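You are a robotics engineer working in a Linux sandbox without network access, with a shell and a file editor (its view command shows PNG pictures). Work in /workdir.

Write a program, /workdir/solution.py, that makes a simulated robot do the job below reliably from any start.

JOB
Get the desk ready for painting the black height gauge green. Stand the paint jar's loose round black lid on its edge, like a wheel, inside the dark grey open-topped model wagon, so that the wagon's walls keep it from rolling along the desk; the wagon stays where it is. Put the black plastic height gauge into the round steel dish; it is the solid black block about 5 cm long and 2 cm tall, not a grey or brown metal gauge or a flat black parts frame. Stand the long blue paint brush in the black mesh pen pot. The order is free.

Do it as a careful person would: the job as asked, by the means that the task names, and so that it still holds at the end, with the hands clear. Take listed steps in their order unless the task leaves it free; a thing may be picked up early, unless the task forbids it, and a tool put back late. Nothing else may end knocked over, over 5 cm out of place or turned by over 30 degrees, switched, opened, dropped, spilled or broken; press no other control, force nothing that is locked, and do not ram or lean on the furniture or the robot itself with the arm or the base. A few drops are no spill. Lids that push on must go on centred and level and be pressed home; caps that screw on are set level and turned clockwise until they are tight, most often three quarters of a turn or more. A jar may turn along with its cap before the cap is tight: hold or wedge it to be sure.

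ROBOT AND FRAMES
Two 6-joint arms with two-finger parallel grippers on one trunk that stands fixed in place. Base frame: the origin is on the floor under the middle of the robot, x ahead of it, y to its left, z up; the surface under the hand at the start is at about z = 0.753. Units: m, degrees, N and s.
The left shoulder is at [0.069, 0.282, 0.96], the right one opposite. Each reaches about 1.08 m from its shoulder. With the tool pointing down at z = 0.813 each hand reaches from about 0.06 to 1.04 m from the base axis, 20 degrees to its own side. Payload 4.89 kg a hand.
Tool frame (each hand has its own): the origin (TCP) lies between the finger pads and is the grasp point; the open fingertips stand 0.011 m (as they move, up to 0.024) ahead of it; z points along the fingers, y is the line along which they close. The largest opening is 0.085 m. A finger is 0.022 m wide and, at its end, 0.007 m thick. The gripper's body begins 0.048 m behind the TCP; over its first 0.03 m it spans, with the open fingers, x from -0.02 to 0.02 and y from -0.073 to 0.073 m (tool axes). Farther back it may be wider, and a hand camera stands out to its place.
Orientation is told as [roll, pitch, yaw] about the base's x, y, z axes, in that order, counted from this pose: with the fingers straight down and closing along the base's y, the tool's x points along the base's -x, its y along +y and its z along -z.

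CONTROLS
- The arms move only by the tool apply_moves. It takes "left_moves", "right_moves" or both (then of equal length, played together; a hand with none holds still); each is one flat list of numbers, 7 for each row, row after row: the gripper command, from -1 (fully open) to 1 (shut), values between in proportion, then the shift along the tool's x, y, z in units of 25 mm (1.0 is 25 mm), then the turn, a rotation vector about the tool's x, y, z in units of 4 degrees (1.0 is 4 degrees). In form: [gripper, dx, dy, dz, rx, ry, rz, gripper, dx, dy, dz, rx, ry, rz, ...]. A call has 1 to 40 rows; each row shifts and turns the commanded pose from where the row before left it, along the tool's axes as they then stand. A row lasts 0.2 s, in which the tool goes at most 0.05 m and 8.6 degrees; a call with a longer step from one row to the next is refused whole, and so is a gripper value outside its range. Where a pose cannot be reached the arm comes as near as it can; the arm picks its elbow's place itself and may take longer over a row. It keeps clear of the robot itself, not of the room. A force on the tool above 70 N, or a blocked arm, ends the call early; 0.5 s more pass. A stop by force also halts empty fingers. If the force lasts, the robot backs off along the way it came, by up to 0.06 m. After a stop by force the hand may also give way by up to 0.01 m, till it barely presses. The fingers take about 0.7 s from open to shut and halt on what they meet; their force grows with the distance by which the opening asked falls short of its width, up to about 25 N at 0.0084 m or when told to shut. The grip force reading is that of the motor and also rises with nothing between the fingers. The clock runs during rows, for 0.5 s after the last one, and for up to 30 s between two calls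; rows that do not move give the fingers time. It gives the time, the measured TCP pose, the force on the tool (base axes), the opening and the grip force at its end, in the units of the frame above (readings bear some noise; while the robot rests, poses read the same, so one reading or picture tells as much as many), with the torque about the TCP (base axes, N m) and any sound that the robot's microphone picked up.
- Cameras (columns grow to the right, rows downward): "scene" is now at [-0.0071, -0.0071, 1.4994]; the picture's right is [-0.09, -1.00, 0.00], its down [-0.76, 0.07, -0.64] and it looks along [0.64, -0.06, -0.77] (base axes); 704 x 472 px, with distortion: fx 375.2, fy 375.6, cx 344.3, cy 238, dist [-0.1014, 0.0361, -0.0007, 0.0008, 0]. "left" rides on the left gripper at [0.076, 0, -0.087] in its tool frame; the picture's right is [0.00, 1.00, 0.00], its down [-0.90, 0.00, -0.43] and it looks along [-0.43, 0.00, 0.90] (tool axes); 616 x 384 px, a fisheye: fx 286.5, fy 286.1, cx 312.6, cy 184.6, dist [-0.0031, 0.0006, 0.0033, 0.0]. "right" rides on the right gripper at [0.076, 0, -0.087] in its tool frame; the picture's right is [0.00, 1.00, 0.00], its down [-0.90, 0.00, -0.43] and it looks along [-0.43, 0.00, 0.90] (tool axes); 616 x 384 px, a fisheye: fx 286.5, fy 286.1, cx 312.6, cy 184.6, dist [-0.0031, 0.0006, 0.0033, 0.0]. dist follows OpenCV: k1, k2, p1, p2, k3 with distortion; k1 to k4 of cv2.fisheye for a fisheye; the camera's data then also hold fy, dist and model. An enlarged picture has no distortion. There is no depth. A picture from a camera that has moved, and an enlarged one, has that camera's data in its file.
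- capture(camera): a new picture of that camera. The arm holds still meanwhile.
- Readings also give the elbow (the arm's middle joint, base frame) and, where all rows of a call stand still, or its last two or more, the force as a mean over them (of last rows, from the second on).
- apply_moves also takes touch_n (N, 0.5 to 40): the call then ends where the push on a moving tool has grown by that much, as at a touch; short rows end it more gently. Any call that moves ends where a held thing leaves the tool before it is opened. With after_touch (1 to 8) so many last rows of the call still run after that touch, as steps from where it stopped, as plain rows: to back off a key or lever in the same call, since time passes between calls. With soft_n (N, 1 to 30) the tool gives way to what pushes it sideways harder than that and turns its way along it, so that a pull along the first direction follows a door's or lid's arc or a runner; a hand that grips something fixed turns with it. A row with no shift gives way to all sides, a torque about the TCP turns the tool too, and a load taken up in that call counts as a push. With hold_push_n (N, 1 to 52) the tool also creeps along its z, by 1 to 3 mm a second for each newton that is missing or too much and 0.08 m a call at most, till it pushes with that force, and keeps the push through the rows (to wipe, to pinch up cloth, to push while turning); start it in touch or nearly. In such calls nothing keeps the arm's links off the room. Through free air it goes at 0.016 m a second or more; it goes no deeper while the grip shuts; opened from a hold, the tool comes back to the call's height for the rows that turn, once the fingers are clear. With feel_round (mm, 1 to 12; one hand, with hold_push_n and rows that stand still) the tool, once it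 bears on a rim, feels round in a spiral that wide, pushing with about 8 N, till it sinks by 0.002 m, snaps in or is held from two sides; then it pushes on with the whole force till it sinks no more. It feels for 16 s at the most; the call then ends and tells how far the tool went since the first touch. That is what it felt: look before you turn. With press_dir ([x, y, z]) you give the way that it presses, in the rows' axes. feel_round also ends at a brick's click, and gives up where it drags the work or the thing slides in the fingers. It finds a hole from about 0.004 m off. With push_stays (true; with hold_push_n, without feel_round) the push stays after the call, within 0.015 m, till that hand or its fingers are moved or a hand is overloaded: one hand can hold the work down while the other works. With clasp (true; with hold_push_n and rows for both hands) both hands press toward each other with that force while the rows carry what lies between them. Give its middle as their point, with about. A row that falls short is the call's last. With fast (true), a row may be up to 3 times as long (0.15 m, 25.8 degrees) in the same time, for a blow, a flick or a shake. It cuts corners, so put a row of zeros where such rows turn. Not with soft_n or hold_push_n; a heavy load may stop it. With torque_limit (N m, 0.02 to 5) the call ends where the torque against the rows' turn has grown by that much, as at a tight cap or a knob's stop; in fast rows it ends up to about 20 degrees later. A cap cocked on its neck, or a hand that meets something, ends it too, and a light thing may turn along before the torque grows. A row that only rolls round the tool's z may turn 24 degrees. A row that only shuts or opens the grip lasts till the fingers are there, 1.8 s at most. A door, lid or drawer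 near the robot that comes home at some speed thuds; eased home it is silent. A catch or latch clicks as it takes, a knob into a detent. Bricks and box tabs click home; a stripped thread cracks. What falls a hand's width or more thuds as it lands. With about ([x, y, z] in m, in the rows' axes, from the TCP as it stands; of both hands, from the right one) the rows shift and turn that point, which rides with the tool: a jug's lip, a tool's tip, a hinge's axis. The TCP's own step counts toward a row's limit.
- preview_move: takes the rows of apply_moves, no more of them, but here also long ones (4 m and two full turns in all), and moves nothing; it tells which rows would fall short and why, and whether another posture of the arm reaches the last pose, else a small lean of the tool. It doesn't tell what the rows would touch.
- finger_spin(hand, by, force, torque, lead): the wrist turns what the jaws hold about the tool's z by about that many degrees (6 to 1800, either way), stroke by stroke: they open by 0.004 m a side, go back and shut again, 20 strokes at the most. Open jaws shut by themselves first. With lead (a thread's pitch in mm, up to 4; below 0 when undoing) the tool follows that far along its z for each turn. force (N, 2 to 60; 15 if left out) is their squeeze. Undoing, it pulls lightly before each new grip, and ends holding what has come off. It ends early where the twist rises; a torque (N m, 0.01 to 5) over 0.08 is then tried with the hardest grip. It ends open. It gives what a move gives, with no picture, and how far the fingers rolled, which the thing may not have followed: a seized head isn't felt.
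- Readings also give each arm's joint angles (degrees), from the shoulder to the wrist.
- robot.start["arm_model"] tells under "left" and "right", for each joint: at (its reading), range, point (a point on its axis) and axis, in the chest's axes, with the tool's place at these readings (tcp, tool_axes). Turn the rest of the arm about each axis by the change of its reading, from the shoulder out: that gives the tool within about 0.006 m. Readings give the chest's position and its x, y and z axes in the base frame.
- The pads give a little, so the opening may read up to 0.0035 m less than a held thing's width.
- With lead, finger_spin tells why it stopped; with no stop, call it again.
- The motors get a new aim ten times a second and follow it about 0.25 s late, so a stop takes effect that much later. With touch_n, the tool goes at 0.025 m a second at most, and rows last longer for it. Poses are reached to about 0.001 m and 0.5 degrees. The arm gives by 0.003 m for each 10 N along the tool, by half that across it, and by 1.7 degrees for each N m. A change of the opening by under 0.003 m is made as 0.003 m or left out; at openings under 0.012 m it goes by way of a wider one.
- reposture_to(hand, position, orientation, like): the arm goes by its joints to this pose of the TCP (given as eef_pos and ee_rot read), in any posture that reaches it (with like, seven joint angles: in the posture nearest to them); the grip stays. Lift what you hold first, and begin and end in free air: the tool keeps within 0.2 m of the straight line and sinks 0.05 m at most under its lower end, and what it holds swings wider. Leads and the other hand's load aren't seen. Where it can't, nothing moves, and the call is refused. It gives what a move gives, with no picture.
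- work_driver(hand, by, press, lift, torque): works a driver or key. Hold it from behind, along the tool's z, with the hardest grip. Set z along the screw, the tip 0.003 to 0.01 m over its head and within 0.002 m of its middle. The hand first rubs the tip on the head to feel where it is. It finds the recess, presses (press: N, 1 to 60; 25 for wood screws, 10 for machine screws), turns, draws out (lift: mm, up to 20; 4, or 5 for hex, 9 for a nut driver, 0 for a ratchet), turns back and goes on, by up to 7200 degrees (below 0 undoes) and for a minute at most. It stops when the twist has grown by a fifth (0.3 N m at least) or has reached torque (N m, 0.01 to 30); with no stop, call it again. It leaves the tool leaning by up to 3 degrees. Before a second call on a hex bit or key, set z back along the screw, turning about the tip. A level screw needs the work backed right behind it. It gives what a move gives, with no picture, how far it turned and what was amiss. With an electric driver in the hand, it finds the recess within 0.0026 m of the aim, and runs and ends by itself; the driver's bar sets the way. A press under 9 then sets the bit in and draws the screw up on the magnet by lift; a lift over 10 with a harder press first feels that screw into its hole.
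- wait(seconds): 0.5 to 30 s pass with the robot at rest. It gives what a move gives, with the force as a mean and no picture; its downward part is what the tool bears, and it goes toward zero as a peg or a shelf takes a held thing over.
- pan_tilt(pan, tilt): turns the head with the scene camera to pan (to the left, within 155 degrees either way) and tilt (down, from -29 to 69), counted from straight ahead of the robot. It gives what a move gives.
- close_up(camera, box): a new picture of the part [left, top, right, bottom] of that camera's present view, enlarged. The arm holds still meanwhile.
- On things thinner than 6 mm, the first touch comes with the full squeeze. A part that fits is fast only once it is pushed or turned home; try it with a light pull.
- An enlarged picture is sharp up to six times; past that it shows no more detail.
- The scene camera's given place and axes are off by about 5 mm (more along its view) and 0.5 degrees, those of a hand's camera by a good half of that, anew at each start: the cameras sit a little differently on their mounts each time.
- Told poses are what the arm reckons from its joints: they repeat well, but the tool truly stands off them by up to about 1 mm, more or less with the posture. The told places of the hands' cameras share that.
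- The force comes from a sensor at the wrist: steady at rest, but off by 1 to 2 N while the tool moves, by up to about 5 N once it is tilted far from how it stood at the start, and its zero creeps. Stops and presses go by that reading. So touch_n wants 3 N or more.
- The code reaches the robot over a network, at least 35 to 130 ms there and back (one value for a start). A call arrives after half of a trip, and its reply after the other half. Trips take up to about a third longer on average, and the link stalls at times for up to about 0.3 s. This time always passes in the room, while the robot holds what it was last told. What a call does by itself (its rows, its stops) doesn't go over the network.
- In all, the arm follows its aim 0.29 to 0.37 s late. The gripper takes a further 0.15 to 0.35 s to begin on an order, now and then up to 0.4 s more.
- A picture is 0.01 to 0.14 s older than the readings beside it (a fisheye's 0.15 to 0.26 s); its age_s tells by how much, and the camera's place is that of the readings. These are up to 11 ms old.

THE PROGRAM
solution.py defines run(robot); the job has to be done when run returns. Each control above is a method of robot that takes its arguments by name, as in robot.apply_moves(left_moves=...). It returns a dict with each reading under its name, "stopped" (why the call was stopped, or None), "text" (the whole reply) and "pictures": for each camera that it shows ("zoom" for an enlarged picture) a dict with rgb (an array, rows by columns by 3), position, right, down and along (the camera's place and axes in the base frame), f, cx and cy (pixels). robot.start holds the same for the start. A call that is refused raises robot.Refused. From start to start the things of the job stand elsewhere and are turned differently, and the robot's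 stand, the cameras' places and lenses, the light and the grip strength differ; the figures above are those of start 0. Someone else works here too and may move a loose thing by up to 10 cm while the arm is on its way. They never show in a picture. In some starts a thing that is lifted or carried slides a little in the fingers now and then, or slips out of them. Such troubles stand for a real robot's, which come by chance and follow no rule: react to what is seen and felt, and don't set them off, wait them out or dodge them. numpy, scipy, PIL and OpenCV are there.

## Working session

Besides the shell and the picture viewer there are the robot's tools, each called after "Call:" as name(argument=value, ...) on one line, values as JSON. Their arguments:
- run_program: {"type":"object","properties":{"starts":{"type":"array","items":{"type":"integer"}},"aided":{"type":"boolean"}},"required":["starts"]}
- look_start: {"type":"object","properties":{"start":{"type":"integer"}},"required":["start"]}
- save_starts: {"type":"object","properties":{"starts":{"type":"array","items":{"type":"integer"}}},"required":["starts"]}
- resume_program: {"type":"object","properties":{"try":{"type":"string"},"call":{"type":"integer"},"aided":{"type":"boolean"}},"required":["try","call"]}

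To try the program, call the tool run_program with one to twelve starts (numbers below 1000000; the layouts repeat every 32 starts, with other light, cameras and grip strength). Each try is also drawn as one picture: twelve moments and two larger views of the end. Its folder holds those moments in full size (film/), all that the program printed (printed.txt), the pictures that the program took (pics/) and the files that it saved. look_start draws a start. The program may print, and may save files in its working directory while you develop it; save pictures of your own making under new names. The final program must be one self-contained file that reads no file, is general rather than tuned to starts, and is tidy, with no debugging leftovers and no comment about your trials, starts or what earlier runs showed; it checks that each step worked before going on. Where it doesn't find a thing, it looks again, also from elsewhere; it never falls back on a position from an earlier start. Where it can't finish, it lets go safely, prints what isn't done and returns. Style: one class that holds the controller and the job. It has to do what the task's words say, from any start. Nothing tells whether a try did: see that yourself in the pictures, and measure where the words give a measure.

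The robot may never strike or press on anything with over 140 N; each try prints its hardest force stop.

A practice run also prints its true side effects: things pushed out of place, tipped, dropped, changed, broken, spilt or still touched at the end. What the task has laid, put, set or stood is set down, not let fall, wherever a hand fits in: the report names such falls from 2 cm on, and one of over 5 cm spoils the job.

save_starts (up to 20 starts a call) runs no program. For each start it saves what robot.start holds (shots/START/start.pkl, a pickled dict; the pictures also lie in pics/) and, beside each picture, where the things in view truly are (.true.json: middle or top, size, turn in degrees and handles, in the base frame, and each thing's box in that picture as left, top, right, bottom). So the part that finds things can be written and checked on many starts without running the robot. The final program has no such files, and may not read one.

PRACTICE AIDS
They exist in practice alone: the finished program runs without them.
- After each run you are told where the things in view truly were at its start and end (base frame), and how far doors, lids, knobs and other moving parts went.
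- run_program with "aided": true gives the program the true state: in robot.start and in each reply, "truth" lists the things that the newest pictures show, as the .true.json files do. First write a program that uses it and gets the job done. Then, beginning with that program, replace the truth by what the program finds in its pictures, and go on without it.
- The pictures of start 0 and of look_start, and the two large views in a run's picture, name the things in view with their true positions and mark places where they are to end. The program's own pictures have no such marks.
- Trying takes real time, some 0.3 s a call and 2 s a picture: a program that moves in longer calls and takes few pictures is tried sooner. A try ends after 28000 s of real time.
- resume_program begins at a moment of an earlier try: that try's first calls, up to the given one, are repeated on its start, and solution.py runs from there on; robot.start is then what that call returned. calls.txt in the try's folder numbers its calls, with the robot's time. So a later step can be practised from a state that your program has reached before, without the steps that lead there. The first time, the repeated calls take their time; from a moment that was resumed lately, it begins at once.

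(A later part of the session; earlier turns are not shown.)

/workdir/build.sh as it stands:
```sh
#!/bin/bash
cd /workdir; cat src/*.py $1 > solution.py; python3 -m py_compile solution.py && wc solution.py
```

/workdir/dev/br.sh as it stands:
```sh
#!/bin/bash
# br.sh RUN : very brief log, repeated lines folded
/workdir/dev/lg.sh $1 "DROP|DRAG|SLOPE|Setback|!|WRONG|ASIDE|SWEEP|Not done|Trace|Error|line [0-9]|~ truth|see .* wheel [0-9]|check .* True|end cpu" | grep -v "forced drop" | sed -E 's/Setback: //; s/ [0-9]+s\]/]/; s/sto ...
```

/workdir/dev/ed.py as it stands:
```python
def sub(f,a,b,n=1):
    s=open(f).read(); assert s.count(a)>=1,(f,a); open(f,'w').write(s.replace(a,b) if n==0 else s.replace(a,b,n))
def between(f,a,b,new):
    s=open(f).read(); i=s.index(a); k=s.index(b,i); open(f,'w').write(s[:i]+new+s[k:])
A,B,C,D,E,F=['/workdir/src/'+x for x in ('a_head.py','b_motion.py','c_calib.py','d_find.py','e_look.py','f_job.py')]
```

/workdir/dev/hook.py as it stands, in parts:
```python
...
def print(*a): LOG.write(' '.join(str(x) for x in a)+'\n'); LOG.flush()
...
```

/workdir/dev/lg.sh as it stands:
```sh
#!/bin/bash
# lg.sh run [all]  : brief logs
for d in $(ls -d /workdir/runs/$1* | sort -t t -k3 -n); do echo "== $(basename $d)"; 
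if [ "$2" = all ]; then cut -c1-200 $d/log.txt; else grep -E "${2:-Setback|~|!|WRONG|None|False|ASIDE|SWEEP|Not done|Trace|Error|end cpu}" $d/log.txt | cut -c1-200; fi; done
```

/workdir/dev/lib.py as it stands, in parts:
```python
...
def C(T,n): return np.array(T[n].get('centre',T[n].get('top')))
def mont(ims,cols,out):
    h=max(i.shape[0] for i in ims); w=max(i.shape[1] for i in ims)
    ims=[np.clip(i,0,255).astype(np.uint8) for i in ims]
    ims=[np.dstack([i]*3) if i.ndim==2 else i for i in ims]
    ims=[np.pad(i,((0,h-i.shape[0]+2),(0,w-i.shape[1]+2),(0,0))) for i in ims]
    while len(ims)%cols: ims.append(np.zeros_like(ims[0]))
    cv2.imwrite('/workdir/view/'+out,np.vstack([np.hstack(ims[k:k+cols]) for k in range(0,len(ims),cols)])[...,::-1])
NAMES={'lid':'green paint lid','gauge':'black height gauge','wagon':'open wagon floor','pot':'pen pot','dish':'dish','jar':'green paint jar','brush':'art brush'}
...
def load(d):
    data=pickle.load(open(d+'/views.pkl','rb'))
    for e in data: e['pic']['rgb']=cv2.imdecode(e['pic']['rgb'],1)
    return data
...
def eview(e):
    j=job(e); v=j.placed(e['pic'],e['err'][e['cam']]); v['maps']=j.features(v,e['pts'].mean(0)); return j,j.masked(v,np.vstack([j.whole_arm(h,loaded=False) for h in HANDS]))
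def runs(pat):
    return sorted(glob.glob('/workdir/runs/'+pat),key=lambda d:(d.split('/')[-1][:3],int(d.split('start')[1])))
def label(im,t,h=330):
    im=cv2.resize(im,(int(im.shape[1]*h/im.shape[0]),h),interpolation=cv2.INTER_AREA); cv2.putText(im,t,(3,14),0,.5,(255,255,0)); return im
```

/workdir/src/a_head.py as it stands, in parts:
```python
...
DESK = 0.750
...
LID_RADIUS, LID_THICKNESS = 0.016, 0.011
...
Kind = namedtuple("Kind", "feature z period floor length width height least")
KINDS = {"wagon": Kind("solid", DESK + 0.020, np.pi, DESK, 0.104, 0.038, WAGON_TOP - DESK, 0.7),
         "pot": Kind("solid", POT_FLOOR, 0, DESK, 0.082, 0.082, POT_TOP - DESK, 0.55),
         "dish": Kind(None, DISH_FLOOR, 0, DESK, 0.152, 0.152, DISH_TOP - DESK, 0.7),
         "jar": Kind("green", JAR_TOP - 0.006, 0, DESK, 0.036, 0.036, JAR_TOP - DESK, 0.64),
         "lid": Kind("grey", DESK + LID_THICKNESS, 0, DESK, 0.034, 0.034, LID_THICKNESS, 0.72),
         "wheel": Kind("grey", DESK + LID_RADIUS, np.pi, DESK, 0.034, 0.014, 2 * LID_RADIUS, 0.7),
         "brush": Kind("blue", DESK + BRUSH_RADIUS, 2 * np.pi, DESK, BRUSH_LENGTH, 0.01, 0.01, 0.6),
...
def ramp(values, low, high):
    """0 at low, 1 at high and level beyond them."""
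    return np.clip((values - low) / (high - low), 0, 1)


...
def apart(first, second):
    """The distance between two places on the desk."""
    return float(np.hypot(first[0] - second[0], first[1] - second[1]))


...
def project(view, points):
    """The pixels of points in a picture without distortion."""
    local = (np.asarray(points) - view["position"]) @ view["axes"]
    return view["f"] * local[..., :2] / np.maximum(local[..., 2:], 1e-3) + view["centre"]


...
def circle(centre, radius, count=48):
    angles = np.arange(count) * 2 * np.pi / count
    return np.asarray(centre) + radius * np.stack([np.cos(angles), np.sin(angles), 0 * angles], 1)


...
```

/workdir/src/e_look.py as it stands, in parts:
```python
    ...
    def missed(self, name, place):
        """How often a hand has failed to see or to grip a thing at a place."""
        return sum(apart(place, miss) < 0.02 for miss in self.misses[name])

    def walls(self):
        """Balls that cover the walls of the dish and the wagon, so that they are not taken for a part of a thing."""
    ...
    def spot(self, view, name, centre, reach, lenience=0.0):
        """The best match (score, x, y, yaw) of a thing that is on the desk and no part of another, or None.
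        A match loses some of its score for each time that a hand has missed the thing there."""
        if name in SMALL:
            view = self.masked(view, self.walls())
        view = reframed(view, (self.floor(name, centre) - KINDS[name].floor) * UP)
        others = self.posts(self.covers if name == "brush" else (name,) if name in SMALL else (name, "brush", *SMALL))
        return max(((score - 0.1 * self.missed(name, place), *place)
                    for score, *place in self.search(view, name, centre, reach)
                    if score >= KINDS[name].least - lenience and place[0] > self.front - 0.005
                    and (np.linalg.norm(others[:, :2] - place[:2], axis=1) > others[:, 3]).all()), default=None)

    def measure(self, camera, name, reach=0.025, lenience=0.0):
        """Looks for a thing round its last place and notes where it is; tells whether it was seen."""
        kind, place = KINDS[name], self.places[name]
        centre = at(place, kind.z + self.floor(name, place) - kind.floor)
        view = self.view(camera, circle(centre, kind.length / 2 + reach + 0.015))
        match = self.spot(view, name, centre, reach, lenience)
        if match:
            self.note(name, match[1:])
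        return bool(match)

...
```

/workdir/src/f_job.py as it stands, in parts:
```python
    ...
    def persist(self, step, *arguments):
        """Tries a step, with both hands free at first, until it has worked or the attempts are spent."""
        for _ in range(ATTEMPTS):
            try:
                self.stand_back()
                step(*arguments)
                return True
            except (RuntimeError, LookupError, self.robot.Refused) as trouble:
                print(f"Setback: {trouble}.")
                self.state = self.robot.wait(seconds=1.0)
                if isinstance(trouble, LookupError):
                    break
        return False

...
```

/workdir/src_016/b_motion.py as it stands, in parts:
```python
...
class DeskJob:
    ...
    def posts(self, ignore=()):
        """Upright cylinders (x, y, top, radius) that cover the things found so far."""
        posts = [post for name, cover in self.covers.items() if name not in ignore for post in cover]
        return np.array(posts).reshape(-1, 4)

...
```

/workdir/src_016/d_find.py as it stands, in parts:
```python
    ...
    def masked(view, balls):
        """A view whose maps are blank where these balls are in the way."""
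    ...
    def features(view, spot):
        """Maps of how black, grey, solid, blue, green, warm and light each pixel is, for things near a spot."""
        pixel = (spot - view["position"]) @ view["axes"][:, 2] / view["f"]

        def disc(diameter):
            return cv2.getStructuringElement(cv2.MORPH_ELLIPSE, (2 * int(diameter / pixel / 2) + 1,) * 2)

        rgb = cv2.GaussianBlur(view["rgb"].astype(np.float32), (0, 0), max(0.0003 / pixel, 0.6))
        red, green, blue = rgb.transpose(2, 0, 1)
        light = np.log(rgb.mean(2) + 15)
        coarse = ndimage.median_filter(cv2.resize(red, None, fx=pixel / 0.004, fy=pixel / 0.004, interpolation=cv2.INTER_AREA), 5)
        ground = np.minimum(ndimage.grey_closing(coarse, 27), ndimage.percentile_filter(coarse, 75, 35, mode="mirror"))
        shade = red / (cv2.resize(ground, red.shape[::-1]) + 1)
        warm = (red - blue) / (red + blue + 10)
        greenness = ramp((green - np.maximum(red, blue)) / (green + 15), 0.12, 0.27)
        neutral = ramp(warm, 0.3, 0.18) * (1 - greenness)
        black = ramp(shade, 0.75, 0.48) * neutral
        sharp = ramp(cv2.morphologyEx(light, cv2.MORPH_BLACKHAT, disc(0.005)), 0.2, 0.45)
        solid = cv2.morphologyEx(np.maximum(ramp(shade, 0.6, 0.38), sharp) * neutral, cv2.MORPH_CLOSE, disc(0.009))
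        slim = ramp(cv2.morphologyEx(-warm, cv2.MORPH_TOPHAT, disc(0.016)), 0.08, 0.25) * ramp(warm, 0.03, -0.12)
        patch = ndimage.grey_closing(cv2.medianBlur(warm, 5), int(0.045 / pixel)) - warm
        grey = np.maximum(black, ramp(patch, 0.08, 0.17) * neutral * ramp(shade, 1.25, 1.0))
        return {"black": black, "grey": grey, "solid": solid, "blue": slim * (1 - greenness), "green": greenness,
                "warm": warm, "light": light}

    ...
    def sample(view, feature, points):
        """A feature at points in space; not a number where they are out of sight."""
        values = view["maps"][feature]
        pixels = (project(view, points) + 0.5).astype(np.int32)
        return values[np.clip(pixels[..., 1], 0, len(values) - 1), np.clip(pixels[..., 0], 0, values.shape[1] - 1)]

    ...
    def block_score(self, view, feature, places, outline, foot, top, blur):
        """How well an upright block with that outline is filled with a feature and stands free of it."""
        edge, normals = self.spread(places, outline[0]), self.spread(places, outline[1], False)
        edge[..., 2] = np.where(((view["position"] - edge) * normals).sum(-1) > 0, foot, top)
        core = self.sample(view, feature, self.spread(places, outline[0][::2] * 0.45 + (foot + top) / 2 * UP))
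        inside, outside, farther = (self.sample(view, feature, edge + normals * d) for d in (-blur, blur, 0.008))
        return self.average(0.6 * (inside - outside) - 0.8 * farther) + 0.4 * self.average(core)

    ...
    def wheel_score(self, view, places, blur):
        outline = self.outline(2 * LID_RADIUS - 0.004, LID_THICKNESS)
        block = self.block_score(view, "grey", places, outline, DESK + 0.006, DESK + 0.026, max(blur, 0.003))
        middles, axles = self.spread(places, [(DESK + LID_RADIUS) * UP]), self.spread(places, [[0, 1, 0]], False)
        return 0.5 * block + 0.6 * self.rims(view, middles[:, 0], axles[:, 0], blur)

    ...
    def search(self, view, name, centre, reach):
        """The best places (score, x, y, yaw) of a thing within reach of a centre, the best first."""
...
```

```bash
cd /workdir && dev/br.sh 018 | grep -v "check .* 1 True"; ./build.sh "dev/hook.py dev/x_worst.py"
```

```text
== 018_start34
[74] DROP wheel stood [0.492 0.04  0.75 ]
[113] see scene wheel 0.82 (0.494 0.043 23) err -1.8 +0.4 -4
[117] see right wheel 0.99 (0.496 0.043 26) err +0.4 +0.4 -1
   ~ truth 147 line_up>line_up>travel black height gauge [0.801, -0.231, 0.763] -> [0.714, -0.215, 0.763] 121.0 0
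the gauge is not where the head saw it.
[226] end cpu 31 [([0.479, 0.133, 0.781], 90), ([0.531, -0.283, 0.774], 0), ([0.475, 0.223, 0.847], 54)]
== 018_start39
[92] DROP wheel stood [0.464 0.    0.75 ]
[144] SWEEP lid
[189] SWEEP wheel
the lid is not to be seen.
[353] SWEEP lid
[398] SWEEP wheel
the lid is not to be seen.
Not done: the lid is not in the wagon.
[449] end cpu 61 [([0.466, -0.002, 0.766], 90), ([0.471, -0.384, 0.774], 0), ([0.627, 0.383, 0.847], 53)]
== 018_start45
[76] DROP wheel stood [0.54 0.02 0.75]
[115] see scene wheel 0.75 (0.539 0.018 19) err -2.5 -1.4 -6
[119] see left wheel 0.93 (0.541 0.019 25) err -0.4 +0.5 +0
[142] check lid 2 True [0.59, -0.096, 0.781] 90
   ! stopped 211 _run_code>stow_brush>travel the held thing left the tool [[0.5022, 0.1555, 0.9126]] t 240.2
[233] SLOPE 0 [0.506 0.13  4.888] [0.507, 0.132, 0.755] -80.0
[269] check lid 2 True [0.59, -0.096, 0.781] 90
[271] end cpu 38 [([0.59, -0.096, 0.781], 90), ([0.486, -0.264, 0.774], 0), ([0.483, 0.302, 0.847], 54)]
== 018_start47
[89] DROP wheel stood [0.554 0.06  0.75 ]
[130] see scene wheel 0.86 (0.549 0.058 14) err -3.4 -0.6 -6
[134] see left wheel 0.92 (0.551 0.060 18) err -1.2 +1.0 -2
   ~ truth 191 line_up>line_up>travel art brush [0.615, 0.343, 0.755] -> [0.581, 0.407, 0.755] 174.0 36
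the brush is not where the head saw it.
[213] SLOPE 0 [0.581 0.407 3.02 ] [0.581, 0.407, 0.755] 174.0
[245] end cpu 36 [([0.46, 0.005, 0.781], 90), ([0.449, -0.5, 0.774], 0), ([0.566, 0.149, 0.846], 56)]
== 018_start48
[12] see scene pot 0.87 (0.600 0.257 0) err -2.0 -14.0 +0 WRONG
[79] DROP wheel stood [0.43 0.22 0.75]
[117] SWEEP lid
[160] SWEEP wheel
the lid is not to be seen.
   ~ truth 217 line_up>line_up>travel black height gauge [0.779, -0.273, 0.763] -> [0.685, -0.293, 0.763] -135.0 0
the gauge is not where the head saw it.
   ! stopped 283 _run_code>stow_brush>travel the held thing left the tool [[0.598, 0.0658, 0.8495]] t 327.6
[306] SLOPE 0 [0.598 0.052 4.703] [0.596, 0.053, 0.755] -91.0
[373] SWEEP lid
[416] SWEEP wheel
the lid is not to be seen.
Not done: the lid is not in the wagon.
[467] end cpu 59 [([0.432, 0.224, 0.766], 90), ([0.493, -0.393, 0.774], 0), ([0.602, 0.241, 0.848], 54)]
== 018_start51
[78] DROP wheel stood [ 0.654 -0.14   0.75 ]
[116] SWEEP lid
[165] SWEEP wheel
the lid is not to be seen.
[241] see scene gauge 0.74 (0.481 -0.413 85) err -10.5 +12.4 -5 WRONG
[285] see scene gauge 0.80 (0.480 -0.411 78) err -11.0 +14.1 -12 WRONG
[316] SWEEP lid
[365] SWEEP wheel
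the lid is not to be seen.
Not done: the lid is not in the wagon.
[408] end cpu 54 [([0.654, -0.14, 0.769], 90), ([0.491, -0.425, 0.774], 0), ([0.529, 0.471, 0.847], 54)]
 1531  9776 85373 solution.py
```

```bash
cd /workdir && cat > dev/mk_wh.py <<'E'
from lib import *
out=[]
for d in runs('01[678]_start*'):
    data=load(d); keys=set()
    for e in data:
        t=e['truth'].get('green paint lid')
        if not t or not(0.7645<t['centre'][2]<0.7705 and abs(t['tilt']-90)<6) or any(e['load'].values()): continue
        if not ('tile' in e['stack'] or 'sweep' in e['stack'] or 'measure' in e['stack']): continue
        if e['cam']=='scene' and np.ptp(e['pts'][:,0])>0.5: continue
        key=(e['cam'],)+tuple(np.round(e['pts'].mean(0)[:2],1))+(round(np.ptp(e['pts'][:,0]),1),)
        if key in keys: continue
        keys.add(key); e['run']=d.split('/')[-1]; out.append(e)
pickle.dump(out,open('/workdir/dev/wh.pkl','wb')); print(len(out))
E
python3 dev/mk_wh.py; cat > dev/t_wh.py <<'E'
from lib import *
es=pickle.load(open('/workdir/dev/wh.pkl','rb')); ims=[]
for e in es:
    c=C(e['truth'],NAMES['lid']); m=e['pts'].mean(0)
    if np.abs(c-m)[:2].max()>min(0.17,np.ptp(e['pts'][:,0])/2-0.015) or not re.search(sys.argv[1],e['run']): continue
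    j,v=eview(e); ms=j.search(v,'wheel',c,0.012); s=ms[0][0] if ms else -1
    p=project(v,c); r=int(0.035*v['f']/np.linalg.norm(c-v['position'])); x,y=p.astype(int)
    if min(x,y)<r: continue
    im=v['rgb'][y-r:y+r,x-r:x+r]
    g=np.nan_to_num(v['maps']['grey'][y-r:y+r,x-r:x+r])*255
    if im.shape[0]!=im.shape[1]: continue
    ims.append(np.vstack([label(im,'%s %s %.2f'%(e['run'][-2:],e['cam'][0],s),130),np.dstack([cv2.resize(g,(130,130))]*3)]))
print(len(ims)); mont(ims[:44],11,'s.png')
E
python3 dev/t_wh.py '01[78]'
```

```text
450
49
```

View /workdir/view/s.png

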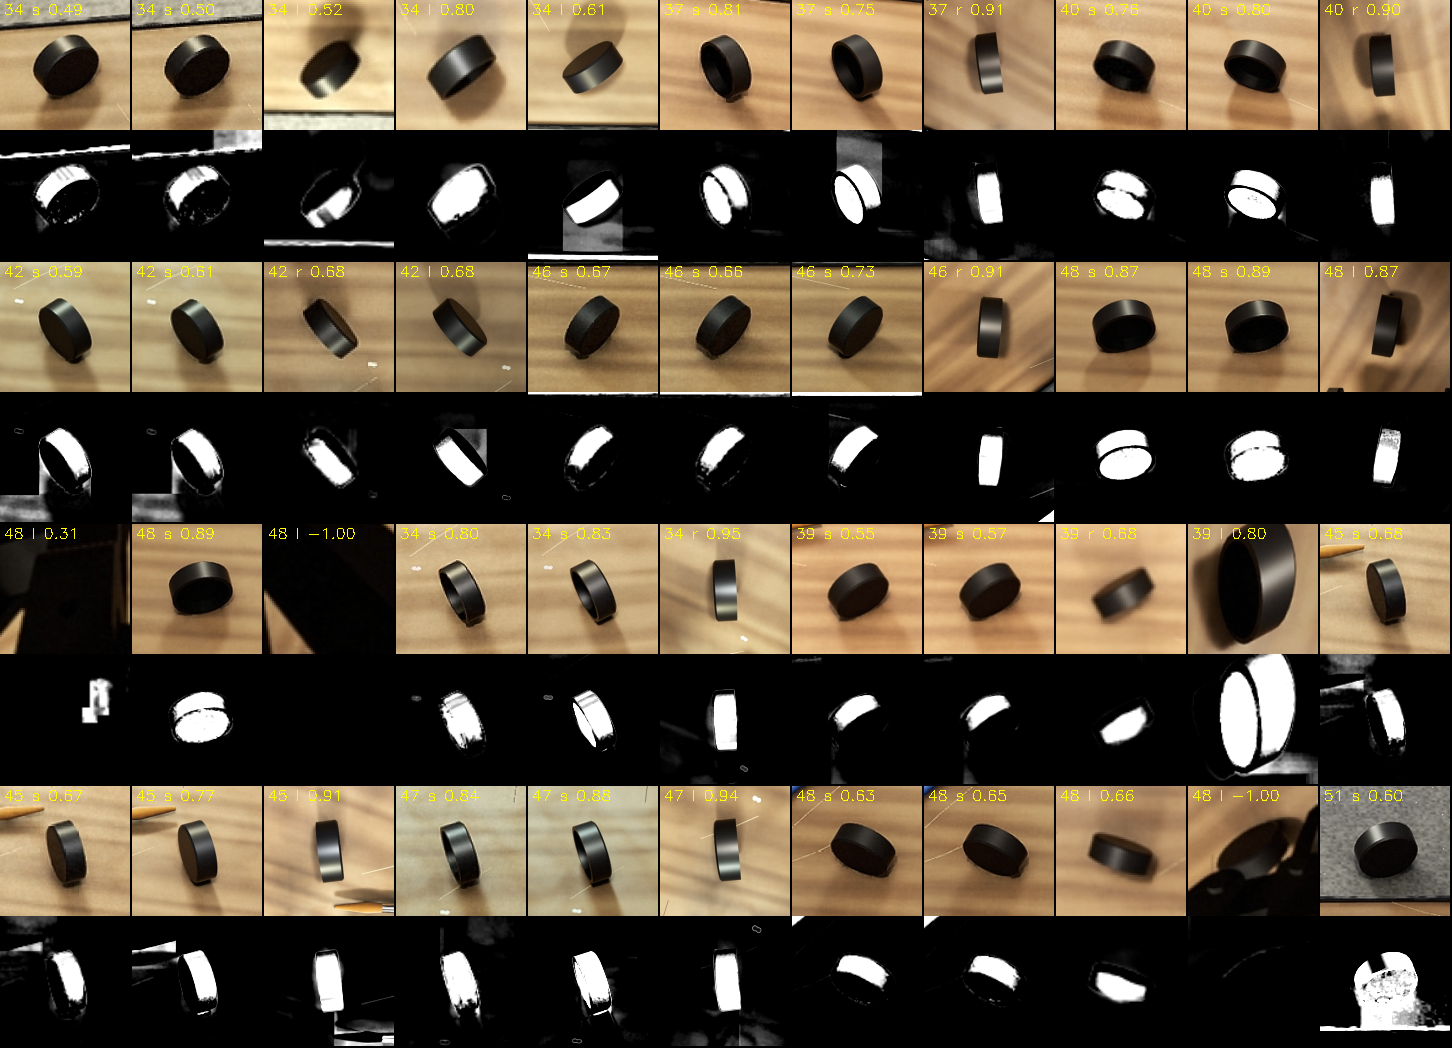

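```bash
cd /workdir && python3 - <<'E'
exec(open('/workdir/dev/ed.py').read())
sub(D,'''        return {"black": black, "grey": grey, "solid": solid, "blue": slim * (1 - greenness), "green": greenness,
                "warm": warm, "light": light}''','''        return {"black": black, "grey": grey, "dark": np.maximum(grey, ramp(shade, 0.55, 0.4)), "solid": solid,
                "blue": slim * (1 - greenness), "green": greenness, "warm": warm, "light": light}''')
sub(D,'how black, grey, solid,','how black, grey, dark, solid,')
sub(D,'block = self.block_score(view, "grey", places, outline, DESK + 0.006, DESK + 0.026','block = self.block_score(view, "dark", places, outline, DESK + 0.006, DESK + 0.026')
sub(A,'"wheel": Kind("grey"','"wheel": Kind("dark"')
E
cat > dev/t_wh2.py <<'E'
from lib import *
from multiprocessing import Pool
es=pickle.load(open('/workdir/dev/wh.pkl','rb'))
def one(e):
    c=C(e['truth'],NAMES['lid']); m=e['pts'].mean(0); reach=min(0.17,np.ptp(e['pts'][:,0])/2-0.015)
    j,v=eview(e); j.covers.pop('lid',None); j.covers.pop('wheel',None); v=j.masked(v,j.walls()); oth=j.posts()
    ms=j.search(v,'wheel',m,reach)
    ok=lambda p:p[0]>j.front-0.005 and abs(p[1])<0.64 and p[0]<0.95 and (np.linalg.norm(oth[:,:2]-p[:2],axis=1)>oth[:,3]).all()
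    tr=[x for x in ms if apart(x[1:],c)<0.008]; fa=[x for x in ms if apart(x[1:],c)>0.03 and ok(np.array(x[1:]))]
    vis=np.abs(c-m)[:2].max()<reach and np.isfinite(j.sample(v,'dark',circle(c,0.02))).mean()>0.9
    return e['run'],e['call'],e['cam'][0]+('t' if reach>0.1 else 'm'),(tr[0][0] if tr else 0) if vis else None,fa[0] if fa else None
with Pool(4) as p: R=p.map(one,es)
for k in ('st','sm','lt','rt','lm','rm'):
    print(k,'true',sorted(round(r[3],2) for r in R if r[2]==k and r[3] is not None))
    print('   false',[(r[0][1:3]+r[0][-2:],r[1],np.round(r[4][:3],2).tolist()) for r in sorted((r for r in R if r[2]==k and r[4]),key=lambda r:-r[4][0])[:6]])
E
nproc; time python3 dev/t_wh2.py
```

```text
2
st true [0.65, 0.65, 0.72, 0.76, 0.78, 0.78, 0.78, 0.81, 0.82, 0.84, 0.85, 0.86, 0.88, 0.88, 0.89, 0.89, 0.89, 0.9, 0.91, 0.91, 0.93, 0.93, 0.93, 0.94, 0.94, 0.94, 0.96, 1.0]
   false [('1642', 126, [0.77, 0.87, -0.23]), ('1742', 126, [0.71, 0.87, -0.23]), ('1734', 86, [0.7, 0.79, -0.24]), ('1834', 86, [0.7, 0.79, -0.24]), ('1634', 86, [0.69, 0.79, -0.24]), ('1648', 91, [0.69, 0.77, -0.26])]
sm true [0.68, 0.84, 0.85, 0.85, 0.92, 0.92, 0.93, 0.93, 0.93, 0.94, 0.97, 0.99, 1.03]
   false [('1634', 78, [0.65, 0.52, 0.13]), ('1834', 78, [0.63, 0.52, 0.13]), ('1734', 78, [0.62, 0.52, 0.13]), ('1839', 98, [0.62, 0.48, -0.47]), ('1648', 85, [0.61, 0.48, -0.49]), ('1848', 85, [0.61, 0.47, -0.49])]
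lt true [0.69, 0.75, 0.8, 0.82, 0.82]
   false [('1839', 290, [0.59, 0.56, 0.1]), ('1634', 154, [0.59, 0.84, 0.41]), ('1742', 197, [0.58, 0.89, 0.41]), ('1851', 158, [0.55, 0.84, 0.41]), ('1851', 252, [0.55, 0.52, 0.2]), ('1734', 154, [0.55, 0.85, 0.41])]
rt true [0, 0.58, 0.6, 0.62, 0.84, 0.84, 0.86]
   false [('1634', 159, [0.62, 0.59, -0.31]), ('1734', 139, [0.62, 0.59, -0.32]), ('1742', 158, [0.61, 0.57, -0.32]), ('1848', 137, [0.6, 0.88, -0.33]), ('1848', 153, [0.6, 0.84, -0.48]), ('1742', 169, [0.59, 0.81, -0.02])]
lm true [0.79, 0.83, 0.84, 0.88, 0.94, 0.94, 0.97, 1.0]
   false [('1642', 143, [0.6, 0.56, -0.08]), ('1634', 202, [0.36, 0.63, 0.09]), ('1734', 204, [0.31, 0.63, 0.16]), ('1742', 242, [0.28, 0.51, 0.08]), ('1845', 119, [0.22, 0.56, 0.05]), ('1634', 332, [0.19, 0.59, 0.46])]
rm true [0.9, 0.9, 0.93, 0.94, 0.95, 0.96, 1.02]
   false [('1848', 243, [0.63, 0.64, -0.3]), ('1737', 153, [0.35, 0.62, -0.05]), ('1851', 223, [0.34, 0.77, -0.21]), ('1634', 736, [0.31, 0.82, -0.28]), ('1839', 261, [0.3, 0.81, -0.15]), ('1640', 158, [0.23, 0.59, -0.18])]
real	1m34.301s
user	2m57.294s
sys	0m4.657s
```

```bash
cd /workdir && python3 - <<'E'
exec(open('/workdir/dev/ed.py').read())
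between(E,'''        return max(((score - 0.1 * self.missed''','''    def measure(''','''        matches = [(score - 0.06 * self.missed(name, place), *place)
                   for score, *place in self.search(view, name, centre, reach) if place[0] > self.front - 0.005
                   and (np.linalg.norm(others[:, :2] - place[:2], axis=1) > others[:, 3]).all()]
        return max((match for match in matches if match[0] >= KINDS[name].least - lenience), default=None)

''')
sub(A,'0.034, 0.014, 2 * LID_RADIUS, 0.7)','0.034, 0.014, 2 * LID_RADIUS, 0.64)')
E
./build.sh "dev/hook.py dev/x_worst.py"
```

```text
 1531  9789 85458 solution.py
```

Call:
run_program(starts=[50,33,35,36,38,41,43,44], aided=true)

```text
start 50: the program ran to its end; ended at 368 s after 255 calls; force stops 0; side effects: none; picture: runs/019_start50/film.png
truly, at the start (base frame, m): green paint lid middle [0.382, 0.0, 0.755], turned -90.0 degrees; open wagon floor top [0.575, 0.069, 0.765], turned -79.0 degrees; black height gauge middle [0.769, -0.202, 0.763], turned 86.0 degrees; dish top [0.515, -0.278, 0.764], turned -88.0 degrees; art brush middle [0.444, 0.104, 0.755], turned 171.0 degrees; pen pot middle [0.475, 0.361, 0.799], turned -141.0 degrees; tweezers middle [0.703, 0.234, 0.757], turned -58.0 degrees; tweezers leg middle [0.705, 0.239, 0.757], turned to -0.0 degrees (shut 0.0, open 5.0); cross screwdriver middle [0.82, 0.41, 0.765], turned -4.0 degrees; desk lamp head middle [0.966, 0.179, 1.17], turned to -0.0 degrees (shut -25.0, open 50.0); pencil middle [0.86, 0.375, 0.754], turned 1.0 degrees; small screwdriver middle [0.74, 0.555, 0.754], turned 28.0 degrees; green paint jar middle [0.575, -0.118, 0.77], turned 63.0 degrees; sprue offcut middle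 [0.527, -0.268, 0.765], turned -68.0 degrees; steel parts dish middle [0.515, -0.278, 0.771], turned -88.0 degrees; blister pack middle [0.843, 0.119, 0.756], turned -96.0 degrees
truly, at the end (base frame, m): green paint lid middle [0.574, 0.07, 0.781], turned -80.0 degrees; open wagon floor top [0.575, 0.068, 0.765], turned -79.0 degrees; black height gauge middle [0.497, -0.25, 0.774], turned 45.0 degrees; dish top [0.515, -0.278, 0.764], turned -88.0 degrees; art brush middle [0.479, 0.331, 0.847], turned -77.0 degrees; pen pot middle [0.475, 0.361, 0.799], turned -141.0 degrees
truly, parts that move: tweezers leg turns from 0 (shut) to 5 (open) degrees: -0 at the start, -0 to -0 on the way, -0 at the end; desk lamp head turns from -25 (shut) to 50 (open) degrees: -0 at the start, -0 to -0 on the way, -0 at the end; open wagon axle turns from 0 (shut) to 360 (open) degrees: 0 at the start, 0 to 5.1 on the way, 5.1 at the end; open wagon axle turns from 0 (shut) to 360 (open) degrees: 0 at the start, 0 to 5.1 on the way, 5.1 at the end; keyboard fn key slides from 0 (shut) to 4 (open) mm: -0 at the start, -0 to -0 on the way, -0 at the end; keyboard menu key slides from 0 (shut) to 4 (open) mm: -0 at the start, -0 to -0 on the way, -0 at the end; keyboard second alt key slides from 0 (shut) to 4 (open) mm: -0 at the start, -0 to -0 on the way, -0 at the end; keyboard second ctrl key slides from 0 (shut) to 4 (open) mm: -0 at the start, -0 to -0 on the way, -0 at the end

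start 33: the program ran to its end; ended at 421 s after 296 calls; force stops 0; side effects: none; picture: runs/019_start33/film.png
truly, at the start (base frame, m): green paint lid middle [0.382, 0.0, 0.755], turned -90.0 degrees; open wagon floor top [0.552, 0.168, 0.765], turned -1.0 degrees; black height gauge middle [0.822, -0.244, 0.763], turned -67.0 degrees; dish top [0.548, -0.388, 0.764], turned 46.0 degrees; art brush middle [0.44, 0.25, 0.755], turned 0.0 degrees; pen pot middle [0.448, 0.32, 0.799], turned -23.0 degrees; open wagon middle [0.552, 0.168, 0.767], turned -1.0 degrees; tweezers middle [0.703, 0.234, 0.757], turned -58.0 degrees; tweezers leg middle [0.705, 0.239, 0.757], turned to -0.0 degrees (shut 0.0, open 5.0); green paint jar middle [0.436, 0.063, 0.77], turned -59.0 degrees; cross screwdriver middle [0.82, 0.41, 0.765], turned -4.0 degrees; steel parts dish middle [0.548, -0.388, 0.771], turned 46.0 degrees; desk lamp head middle [0.966, 0.179, 1.17], turned to -0.0 degrees (shut -25.0, open 50.0); small screwdriver middle [0.74, 0.555, 0.754], turned 28.0 degrees; pencil middle [0.86, 0.375, 0.754], turned 1.0 degrees
truly, at the end (base frame, m): green paint lid middle [0.551, 0.168, 0.781], turned 178.0 degrees; open wagon floor top [0.551, 0.168, 0.765], turned -1.0 degrees; black height gauge middle [0.549, -0.355, 0.774], turned 0.0 degrees; dish top [0.548, -0.388, 0.764], turned 46.0 degrees; art brush middle [0.535, 0.332, 0.847], turned -81.0 degrees; pen pot middle [0.534, 0.362, 0.799], turned -26.0 degrees
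truly, parts that move: tweezers leg turns from 0 (shut) to 5 (open) degrees: -0 at the start, -0 to -0 on the way, -0 at the end; desk lamp head turns from -25 (shut) to 50 (open) degrees: -0 at the start, -0 to -0 on the way, -0 at the end; open wagon axle turns from 0 (shut) to 360 (open) degrees: -8.8 at the start, -8.8 to -8.8 on the way, -8.8 at the end; open wagon axle turns from 0 (shut) to 360 (open) degrees: -9.1 at the start, -9.1 to -9.1 on the way, -9.1 at the end; keyboard forward arrow key slides from 0 (shut) to 4 (open) mm: -0 at the start, -0 to -0 on the way, -0 at the end; keyboard down arrow key slides from 0 (shut) to 4 (open) mm: -0 at the start, -0 to -0 on the way, -0 at the end; keyboard back arrow key slides from 0 (shut) to 4 (open) mm: -0 at the start, -0 to -0 on the way, -0 at the end; keyboard second ctrl key slides from 0 (shut) to 4 (open) mm: -0 at the start, -0 to -0 on the way, -0 at the end

start 35: the program ran to its end; ended at 370 s after 259 calls; force stops 0; side effects: none; picture: runs/019_start35/film.png
truly, at the start (base frame, m): green paint lid middle [0.382, 0.0, 0.755], turned -90.0 degrees; open wagon floor top [0.497, 0.074, 0.765], turned 23.0 degrees; black height gauge middle [0.662, -0.202, 0.763], turned 107.0 degrees; dish top [0.485, -0.323, 0.764], turned -55.0 degrees; art brush middle [0.441, 0.188, 0.755], turned -25.0 degrees; pen pot middle [0.599, 0.448, 0.799], turned -29.0 degrees; green paint jar middle [0.555, -0.136, 0.77], turned 136.0 degrees; steel parts dish middle [0.485, -0.323, 0.771], turned -55.0 degrees; open wagon middle [0.497, 0.074, 0.767], turned 23.0 degrees; tweezers middle [0.703, 0.234, 0.757], turned -58.0 degrees; tweezers leg middle [0.705, 0.239, 0.757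], turned to -0.0 degrees (shut 0.0, open 5.0); desk lamp head middle [0.966, 0.179, 1.17], turned to -0.0 degrees (shut -25.0, open 50.0)
truly, at the end (base frame, m): green paint lid middle [0.494, 0.073, 0.781], turned 23.0 degrees; open wagon floor top [0.498, 0.074, 0.765], turned 23.0 degrees; black height gauge middle [0.453, -0.315, 0.774], turned 75.0 degrees; dish top [0.485, -0.323, 0.764], turned -55.0 degrees; art brush middle [0.601, 0.418, 0.847], turned -79.0 degrees; pen pot middle [0.599, 0.448, 0.799], turned -29.0 degrees; steel parts dish middle [0.485, -0.323, 0.771], turned -55.0 degrees
truly, parts that move: tweezers leg turns from 0 (shut) to 5 (open) degrees: -0 at the start, -0 to -0 on the way, -0 at the end; desk lamp head turns from -25 (shut) to 50 (open) degrees: -0 at the start, -0 to -0 on the way, -0 at the end; open wagon axle turns from 0 (shut) to 360 (open) degrees: 7.2 at the start, 7.2 to 7.2 on the way, 7.2 at the end; keyboard down arrow key slides from 0 (shut) to 4 (open) mm: -0 at the start, -0 to -0 on the way, -0 at the end; keyboard back arrow key slides from 0 (shut) to 4 (open) mm: -0 at the start, -0 to -0 on the way, -0 at the end; keyboard forward arrow key slides from 0 (shut) to 4 (open) mm: -0 at the start, -0 to -0 on the way, -0 at the end; keyboard second ctrl key slides from 0 (shut) to 4 (open) mm: -0 at the start, -0 to -0 on the way, -0 at the end; keyboard menu key slides from 0 (shut) to 4 (open) mm: -0 at the start, -0 to -0 on the way, -0 at the end

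start 36: the program ran to its end; ended at 396 s after 316 calls; force stops 0; side effects: none; picture: runs/019_start36/film.png
truly, at the start (base frame, m): green paint lid middle [0.332, -0.05, 0.755], turned -90.0 degrees; open wagon floor top [0.462, -0.093, 0.765], turned -60.0 degrees; black height gauge middle [0.615, -0.205, 0.763], turned 61.0 degrees; dish top [0.503, -0.529, 0.764], turned -14.0 degrees; art brush middle [0.354, 0.354, 0.755], turned -72.0 degrees; pen pot middle [0.562, 0.433, 0.799], turned -13.0 degrees; tweezers middle [0.653, 0.184, 0.757], turned -58.0 degrees; tweezers leg middle [0.655, 0.189, 0.757], turned to -0.0 degrees (shut 0.0, open 5.0); cross screwdriver middle [0.77, 0.36, 0.765], turned -4.0 degrees; desk lamp head middle [0.916, 0.129, 1.17], turned to -0.0 degrees (shut -25.0, open 50.0); pencil middle [0.81, 0.325, 0.754], turned 1.0 degrees; small screwdriver middle [0.69, 0.505, 0.754], turned 28.0 degrees; blister pack middle [0.793, 0.069, 0.756], turned -96.0 degrees; rubber stamp middle [0.535, 0.59, 0.788], turned -90.0 degrees; green paint jar middle [0.564, -0.03, 0.77], turned 126.0 degrees
truly, at the end (base frame, m): green paint lid middle [0.463, -0.092, 0.781], turned -60.0 degrees; open wagon floor top [0.462, -0.093, 0.765], turned -60.0 degrees; black height gauge middle [0.527, -0.51, 0.774], turned 120.0 degrees; dish top [0.503, -0.529, 0.764], turned -14.0 degrees; art brush middle [0.571, 0.404, 0.847], turned -75.0 degrees; pen pot middle [0.562, 0.433, 0.799], turned -13.0 degrees
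truly, parts that move: tweezers leg turns from 0 (shut) to 5 (open) degrees: -0 at the start, -0 to -0 on the way, -0 at the end; desk lamp head turns from -25 (shut) to 50 (open) degrees: -0 at the start, -0 to -0 on the way, -0 at the end; speed knob turns from 0 (shut) to 270 (open) degrees: 0 at the start, 0 to 0 on the way, 0 at the end; direction slider slides from 0 (shut) to 18 (open) mm: 18 at the start, 18 to 18 on the way, 18 at the end; throttle power key slides from 0 (shut) to 2 (open) mm: -0 at the start, -0 to -0 on the way, -0 at the end; keyboard forward arrow key slides from 0 (shut) to 4 (open) mm: -0 at the start, -0 to -0 on the way, -0 at the end; keyboard down arrow key slides from 0 (shut) to 4 (open) mm: -0 at the start, -0 to -0 on the way, -0 at the end; keyboard second ctrl key slides from 0 (shut) to 4 (open) mm: -0 at the start, -0 to -0 on the way, -0 at the end

start 38: the program ran to its end; ended at 375 s after 258 calls; force stops 0; side effects: none; picture: runs/019_start38/film.png
truly, at the start (base frame, m): green paint lid middle [0.382, 0.0, 0.755], turned -90.0 degrees; open wagon floor top [0.554, 0.02, 0.765], turned 83.0 degrees; black height gauge middle [0.686, -0.135, 0.763], turned 149.0 degrees; dish top [0.455, -0.469, 0.764], turned 95.0 degrees; art brush middle [0.439, 0.121, 0.755], turned -4.0 degrees; pen pot middle [0.54, 0.461, 0.799], turned -139.0 degrees; desk lamp head middle [0.966, 0.179, 1.17], turned to -0.0 degrees (shut -25.0, open 50.0); tweezers middle [0.703, 0.234, 0.757], turned -58.0 degrees; tweezers leg middle [0.705, 0.239, 0.757], turned to -0.0 degrees (shut 0.0, open 5.0); cross screwdriver middle [0.82, 0.41, 0.765], turned -4.0 degrees; small screwdriver middle [0.74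, 0.555, 0.754], turned 28.0 degrees; pencil middle [0.86, 0.375, 0.754], turned 1.0 degrees; sprue offcut middle [0.466, -0.46, 0.765], turned 130.0 degrees; open wagon middle [0.554, 0.02, 0.767], turned 83.0 degrees; steel parts dish middle [0.455, -0.469, 0.771], turned 95.0 degrees
truly, at the end (base frame, m): green paint lid middle [0.555, 0.016, 0.781], turned 82.0 degrees; open wagon floor top [0.554, 0.023, 0.765], turned 83.0 degrees; black height gauge middle [0.443, -0.445, 0.774], turned -150.0 degrees; dish top [0.455, -0.469, 0.764], turned 95.0 degrees; art brush middle [0.545, 0.431, 0.847], turned -73.0 degrees; pen pot middle [0.54, 0.461, 0.799], turned -139.0 degrees; steel parts dish middle [0.455, -0.469, 0.771], turned 95.0 degrees
truly, parts that move: desk lamp head turns from -25 (shut) to 50 (open) degrees: -0 at the start, -0 to -0 on the way, -0 at the end; tweezers leg turns from 0 (shut) to 5 (open) degrees: -0 at the start, -0 to -0 on the way, -0 at the end; open wagon axle turns from 0 (shut) to 360 (open) degrees: 23 at the start, 23 to 23 on the way, 23 at the end; keyboard fn key slides from 0 (shut) to 4 (open) mm: -0 at the start, -0 to -0 on the way, -0 at the end; keyboard menu key slides from 0 (shut) to 4 (open) mm: -0 at the start, -0 to -0 on the way, -0 at the end; speed knob turns from 0 (shut) to 270 (open) degrees: 0 at the start, 0 to 0 on the way, 0 at the end; direction slider slides from 0 (shut) to 18 (open) mm: 18 at the start, 18 to 18 on the way, 18 at the end; throttle power key slides from 0 (shut) to 2 (open) mm: -0 at the start, -0 to -0 on the way, -0 at the end

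start 41: the program ran to its end; ended at 368 s after 255 calls; force stops 0; side effects: none; picture: runs/019_start41/film.png
truly, at the start (base frame, m): green paint lid middle [0.382, 0.0, 0.755], turned -90.0 degrees; open wagon floor top [0.489, 0.135, 0.765], turned -56.0 degrees; black height gauge middle [0.741, -0.146, 0.763], turned -27.0 degrees; dish top [0.499, -0.442, 0.764], turned 145.0 degrees; art brush middle [0.444, 0.378, 0.755], turned 4.0 degrees; pen pot middle [0.617, 0.422, 0.799], turned 83.0 degrees; tweezers middle [0.703, 0.234, 0.757], turned -58.0 degrees; tweezers leg middle [0.705, 0.239, 0.757], turned to -0.0 degrees (shut 0.0, open 5.0); green paint jar middle [0.602, -0.091, 0.77], turned 60.0 degrees; open wagon middle [0.489, 0.135, 0.767], turned -56.0 degrees; small screwdriver middle [0.74, 0.555, 0.754], turned 28.0 degrees; rubber stamp middle [0.585, 0.64, 0.788], turned -90.0 degrees; cross screwdriver middle [0.82, 0.41, 0.765], turned -4.0 degrees; steel parts dish middle [0.499, -0.442, 0.771], turned 145.0 degrees
truly, at the end (base frame, m): green paint lid middle [0.484, 0.143, 0.781], turned 124.0 degrees; open wagon floor top [0.49, 0.134, 0.765], turned -55.0 degrees; black height gauge middle [0.47, -0.442, 0.774], turned -91.0 degrees; dish top [0.499, -0.442, 0.764], turned 145.0 degrees; art brush middle [0.623, 0.393, 0.847], turned -80.0 degrees; pen pot middle [0.617, 0.422, 0.799], turned 83.0 degrees; steel parts dish middle [0.499, -0.442, 0.771], turned 145.0 degrees
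truly, parts that move: tweezers leg turns from 0 (shut) to 5 (open) degrees: -0 at the start, -0 to -0 on the way, -0 at the end; keyboard fn key slides from 0 (shut) to 4 (open) mm: -0 at the start, -0 to -0 on the way, -0 at the end; keyboard second alt key slides from 0 (shut) to 4 (open) mm: -0 at the start, -0 to -0 on the way, -0 at the end; keyboard menu key slides from 0 (shut) to 4 (open) mm: -0 at the start, -0 to -0 on the way, -0 at the end; keyboard second ctrl key slides from 0 (shut) to 4 (open) mm: -0 at the start, -0 to -0 on the way, -0 at the end; keyboard back arrow key slides from 0 (shut) to 4 (open) mm: -0 at the start, -0 to -0 on the way, -0 at the end; speed knob turns from 0 (shut) to 270 (open) degrees: 0 at the start, 0 to 0 on the way, 0 at the end; direction slider slides from 0 (shut) to 18 (open) mm: 18 at the start, 18 to 18 on the way, 18 at the end

start 43: the program ran to its end; ended at 399 s after 274 calls; force stops 0; side effects: none; picture: runs/019_start43/film.png
truly, at the start (base frame, m): green paint lid middle [0.432, 0.0, 0.755], turned -90.0 degrees; open wagon floor top [0.504, 0.081, 0.765], turned 57.0 degrees; black height gauge middle [0.794, -0.201, 0.763], turned -169.0 degrees; dish top [0.594, -0.36, 0.764], turned -107.0 degrees; art brush middle [0.537, 0.279, 0.755], turned -137.0 degrees; pen pot middle [0.572, 0.5, 0.799], turned 81.0 degrees; green paint jar middle [0.445, -0.234, 0.77], turned -152.0 degrees; steel parts dish middle [0.594, -0.36, 0.771], turned -107.0 degrees; tweezers middle [0.753, 0.234, 0.757], turned -58.0 degrees; tweezers leg middle [0.755, 0.239, 0.757], turned to -0.0 degrees (shut 0.0, open 5.0); open wagon middle [0.504, 0.081, 0.767], turned 57.0 degrees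; desk lamp head middle [1.016, 0.179, 1.17], turned to -0.0 degrees (shut -25.0, open 50.0)
truly, at the end (base frame, m): green paint lid middle [0.501, 0.074, 0.781], turned -123.0 degrees; open wagon floor top [0.502, 0.078, 0.765], turned 57.0 degrees; black height gauge middle [0.601, -0.39, 0.774], turned -165.0 degrees; dish top [0.594, -0.36, 0.764], turned -107.0 degrees; art brush middle [0.583, 0.472, 0.847], turned -74.0 degrees; pen pot middle [0.572, 0.5, 0.799], turned 81.0 degrees
truly, parts that move: tweezers leg turns from 0 (shut) to 5 (open) degrees: -0 at the start, -0 to -0 on the way, -0 at the end; desk lamp head turns from -25 (shut) to 50 (open) degrees: -0 at the start, -0 to -0 on the way, -0 at the end; keyboard menu key slides from 0 (shut) to 4 (open) mm: -0 at the start, -0 to -0 on the way, -0 at the end; keyboard second ctrl key slides from 0 (shut) to 4 (open) mm: -0 at the start, -0 to -0 on the way, -0 at the end; keyboard fn key slides from 0 (shut) to 4 (open) mm: -0 at the start, -0 to -0 on the way, -0 at the end; keyboard back arrow key slides from 0 (shut) to 4 (open) mm: -0 at the start, -0 to -0 on the way, -0 at the end; keyboard second alt key slides from 0 (shut) to 4 (open) mm: -0 at the start, -0 to -0 on the way, -0 at the end; keyboard down arrow key slides from 0 (shut) to 4 (open) mm: -0 at the start, -0 to -0 on the way, -0 at the end

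start 44: the program ran to its end; ended at 266 s after 192 calls; force stops 0; side effects: none; picture: runs/019_start44/film.png
truly, at the start (base frame, m): green paint lid middle [0.432, 0.05, 0.755], turned -90.0 degrees; open wagon floor top [0.458, 0.16, 0.765], turned -143.0 degrees; black height gauge middle [0.731, -0.013, 0.763], turned -136.0 degrees; dish top [0.535, -0.454, 0.764], turned -161.0 degrees; art brush middle [0.482, 0.466, 0.755], turned -152.0 degrees; pen pot middle [0.61, 0.39, 0.799], turned -109.0 degrees; green paint jar middle [0.613, -0.218, 0.77], turned 41.0 degrees; open wagon middle [0.458, 0.16, 0.767], turned -143.0 degrees
truly, at the end (base frame, m): green paint lid middle [0.483, 0.171, 0.781], turned -144.0 degrees; open wagon floor top [0.458, 0.16, 0.765], turned -143.0 degrees; black height gauge middle [0.521, -0.485, 0.774], turned 150.0 degrees; dish top [0.535, -0.454, 0.764], turned -161.0 degrees; art brush middle [0.616, 0.36, 0.847], turned -83.0 degrees; pen pot middle [0.61, 0.39, 0.799], turned -109.0 degrees
truly, parts that move: keyboard fn key slides from 0 (shut) to 4 (open) mm: -0 at the start, -0 to -0 on the way, -0 at the end; tweezers leg turns from 0 (shut) to 5 (open) degrees: -0 at the start, -0 to -0 on the way, -0 at the end; direction slider slides from 0 (shut) to 18 (open) mm: 18 at the start, 18 to 18 on the way, 18 at the end; speed knob turns from 0 (shut) to 270 (open) degrees: 0 at the start, 0 to 0 on the way, 0 at the end; throttle power key slides from 0 (shut) to 2 (open) mm: -0 at the start, -0 to -0 on the way, -0 at the end; ink pad lid turns from 0 (shut) to 178 (open) degrees: 178 at the start, 178 to 178 on the way, 178 at the end
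```

```bash
cd /workdir && dev/lg.sh 019 "DROP|FREE|DRAG|SLOPE|Setback|!|WRONG|ASIDE|SWEEP|Not done|Trace|Error|line [0-9]|~ truth|see .* wheel [0-9]|end cpu" | grep -v "forced drop" | sed -E 's/Setback: //; s/ [0-9]+s\]/]/' | cut -c1-150
```

```text
== 019_start33
[73] DROP wheel [0.546 0.177 0.833]
[95] FREE [ 0.552  0.168 -0.014] [0.553, 0.166, 0.778]
[103] ASIDE left
   ~ truth 158 is_stowed>look_down>travel pen pot [0.448, 0.32, 0.799] -> [0.534, 0.362, 0.799] -26.0 0
the brush lies too tight to be gripped near its bristles.
[217] ASIDE left
[241] SLOPE 0 [ 0.506 -0.003  1.571] [0.507, -0.003, 0.755] 90.0
[296] end cpu 31 [([0.551, 0.168, 0.781], 90), ([0.549, -0.355, 0.774], 0), ([0.535, 0.332, 0.847], 53)]
== 019_start35
[9] see scene pot 0.87 (0.607 0.459 0) err +7.5 +11.3 +0 WRONG
[74] DROP wheel [0.498 0.061 0.834]
[96] FREE [0.498 0.074 0.399] [0.496, 0.077, 0.778]
[104] ASIDE left
[259] end cpu 27 [([0.494, 0.073, 0.781], 90), ([0.453, -0.315, 0.774], 0), ([0.601, 0.418, 0.847], 54)]
== 019_start36
[9] see scene pot 1.01 (0.555 0.421 0) err -7.0 -11.8 +0 WRONG
[87] DROP wheel [ 0.481 -0.097  0.834]
   ~ truth 194 pick>line_up>travel black height gauge [0.615, -0.205, 0.763] -> [0.64, -0.292, 0.763] 64.0 0
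the gauge is not where the head saw it.
[316] end cpu 51 [([0.463, -0.092, 0.781], 90), ([0.527, -0.51, 0.774], 0), ([0.571, 0.404, 0.847], 54)]
== 019_start38
[12] see scene pot 1.05 (0.535 0.448 0) err -5.0 -12.5 +0 WRONG
[75] DROP wheel [0.567 0.048 0.834]
[97] FREE [0.555 0.015 1.437] [0.555, 0.013, 0.778]
[105] ASIDE left
[258] end cpu 27 [([0.555, 0.016, 0.781], 90), ([0.443, -0.445, 0.774], 0), ([0.545, 0.431, 0.847], 53)]
== 019_start41
[76] DROP wheel [0.494 0.143 0.834]
[98] FREE [0.483 0.145 2.171] [0.481, 0.145, 0.778]
[106] ASIDE left
[255] end cpu 25 [([0.484, 0.143, 0.781], 90), ([0.47, -0.442, 0.774], 0), ([0.623, 0.393, 0.847], 54)]
== 019_start43
[74] DROP wheel [0.478 0.066 0.833]
[96] FREE [0.49  0.06  0.986] [0.493, 0.059, 0.778]
[104] ASIDE left
   ~ truth 168 pick>line_up>travel black height gauge [0.794, -0.201, 0.763] -> [0.728, -0.187, 0.763] -174.0 0
the gauge is not where the head saw it.
[274] end cpu 28 [([0.501, 0.074, 0.781], 90), ([0.601, -0.39, 0.774], 0), ([0.583, 0.472, 0.847], 54)]
== 019_start44
[73] DROP wheel [0.466 0.154 0.834]
[192] end cpu 23 [([0.483, 0.171, 0.781], 90), ([0.521, -0.485, 0.774], 0), ([0.616, 0.36, 0.847], 53)]
== 019_start50
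[9] see scene pot 0.99 (0.471 0.373 0) err -4.2 +12.0 +0 WRONG
[74] DROP wheel [0.588 0.069 0.833]
[96] FREE [0.575 0.068 1.76 ] [0.572, 0.067, 0.778]
[104] ASIDE left
[255] end cpu 26 [([0.574, 0.07, 0.781], 90), ([0.497, -0.25, 0.774], 0), ([0.479, 0.331, 0.847], 53)]
```

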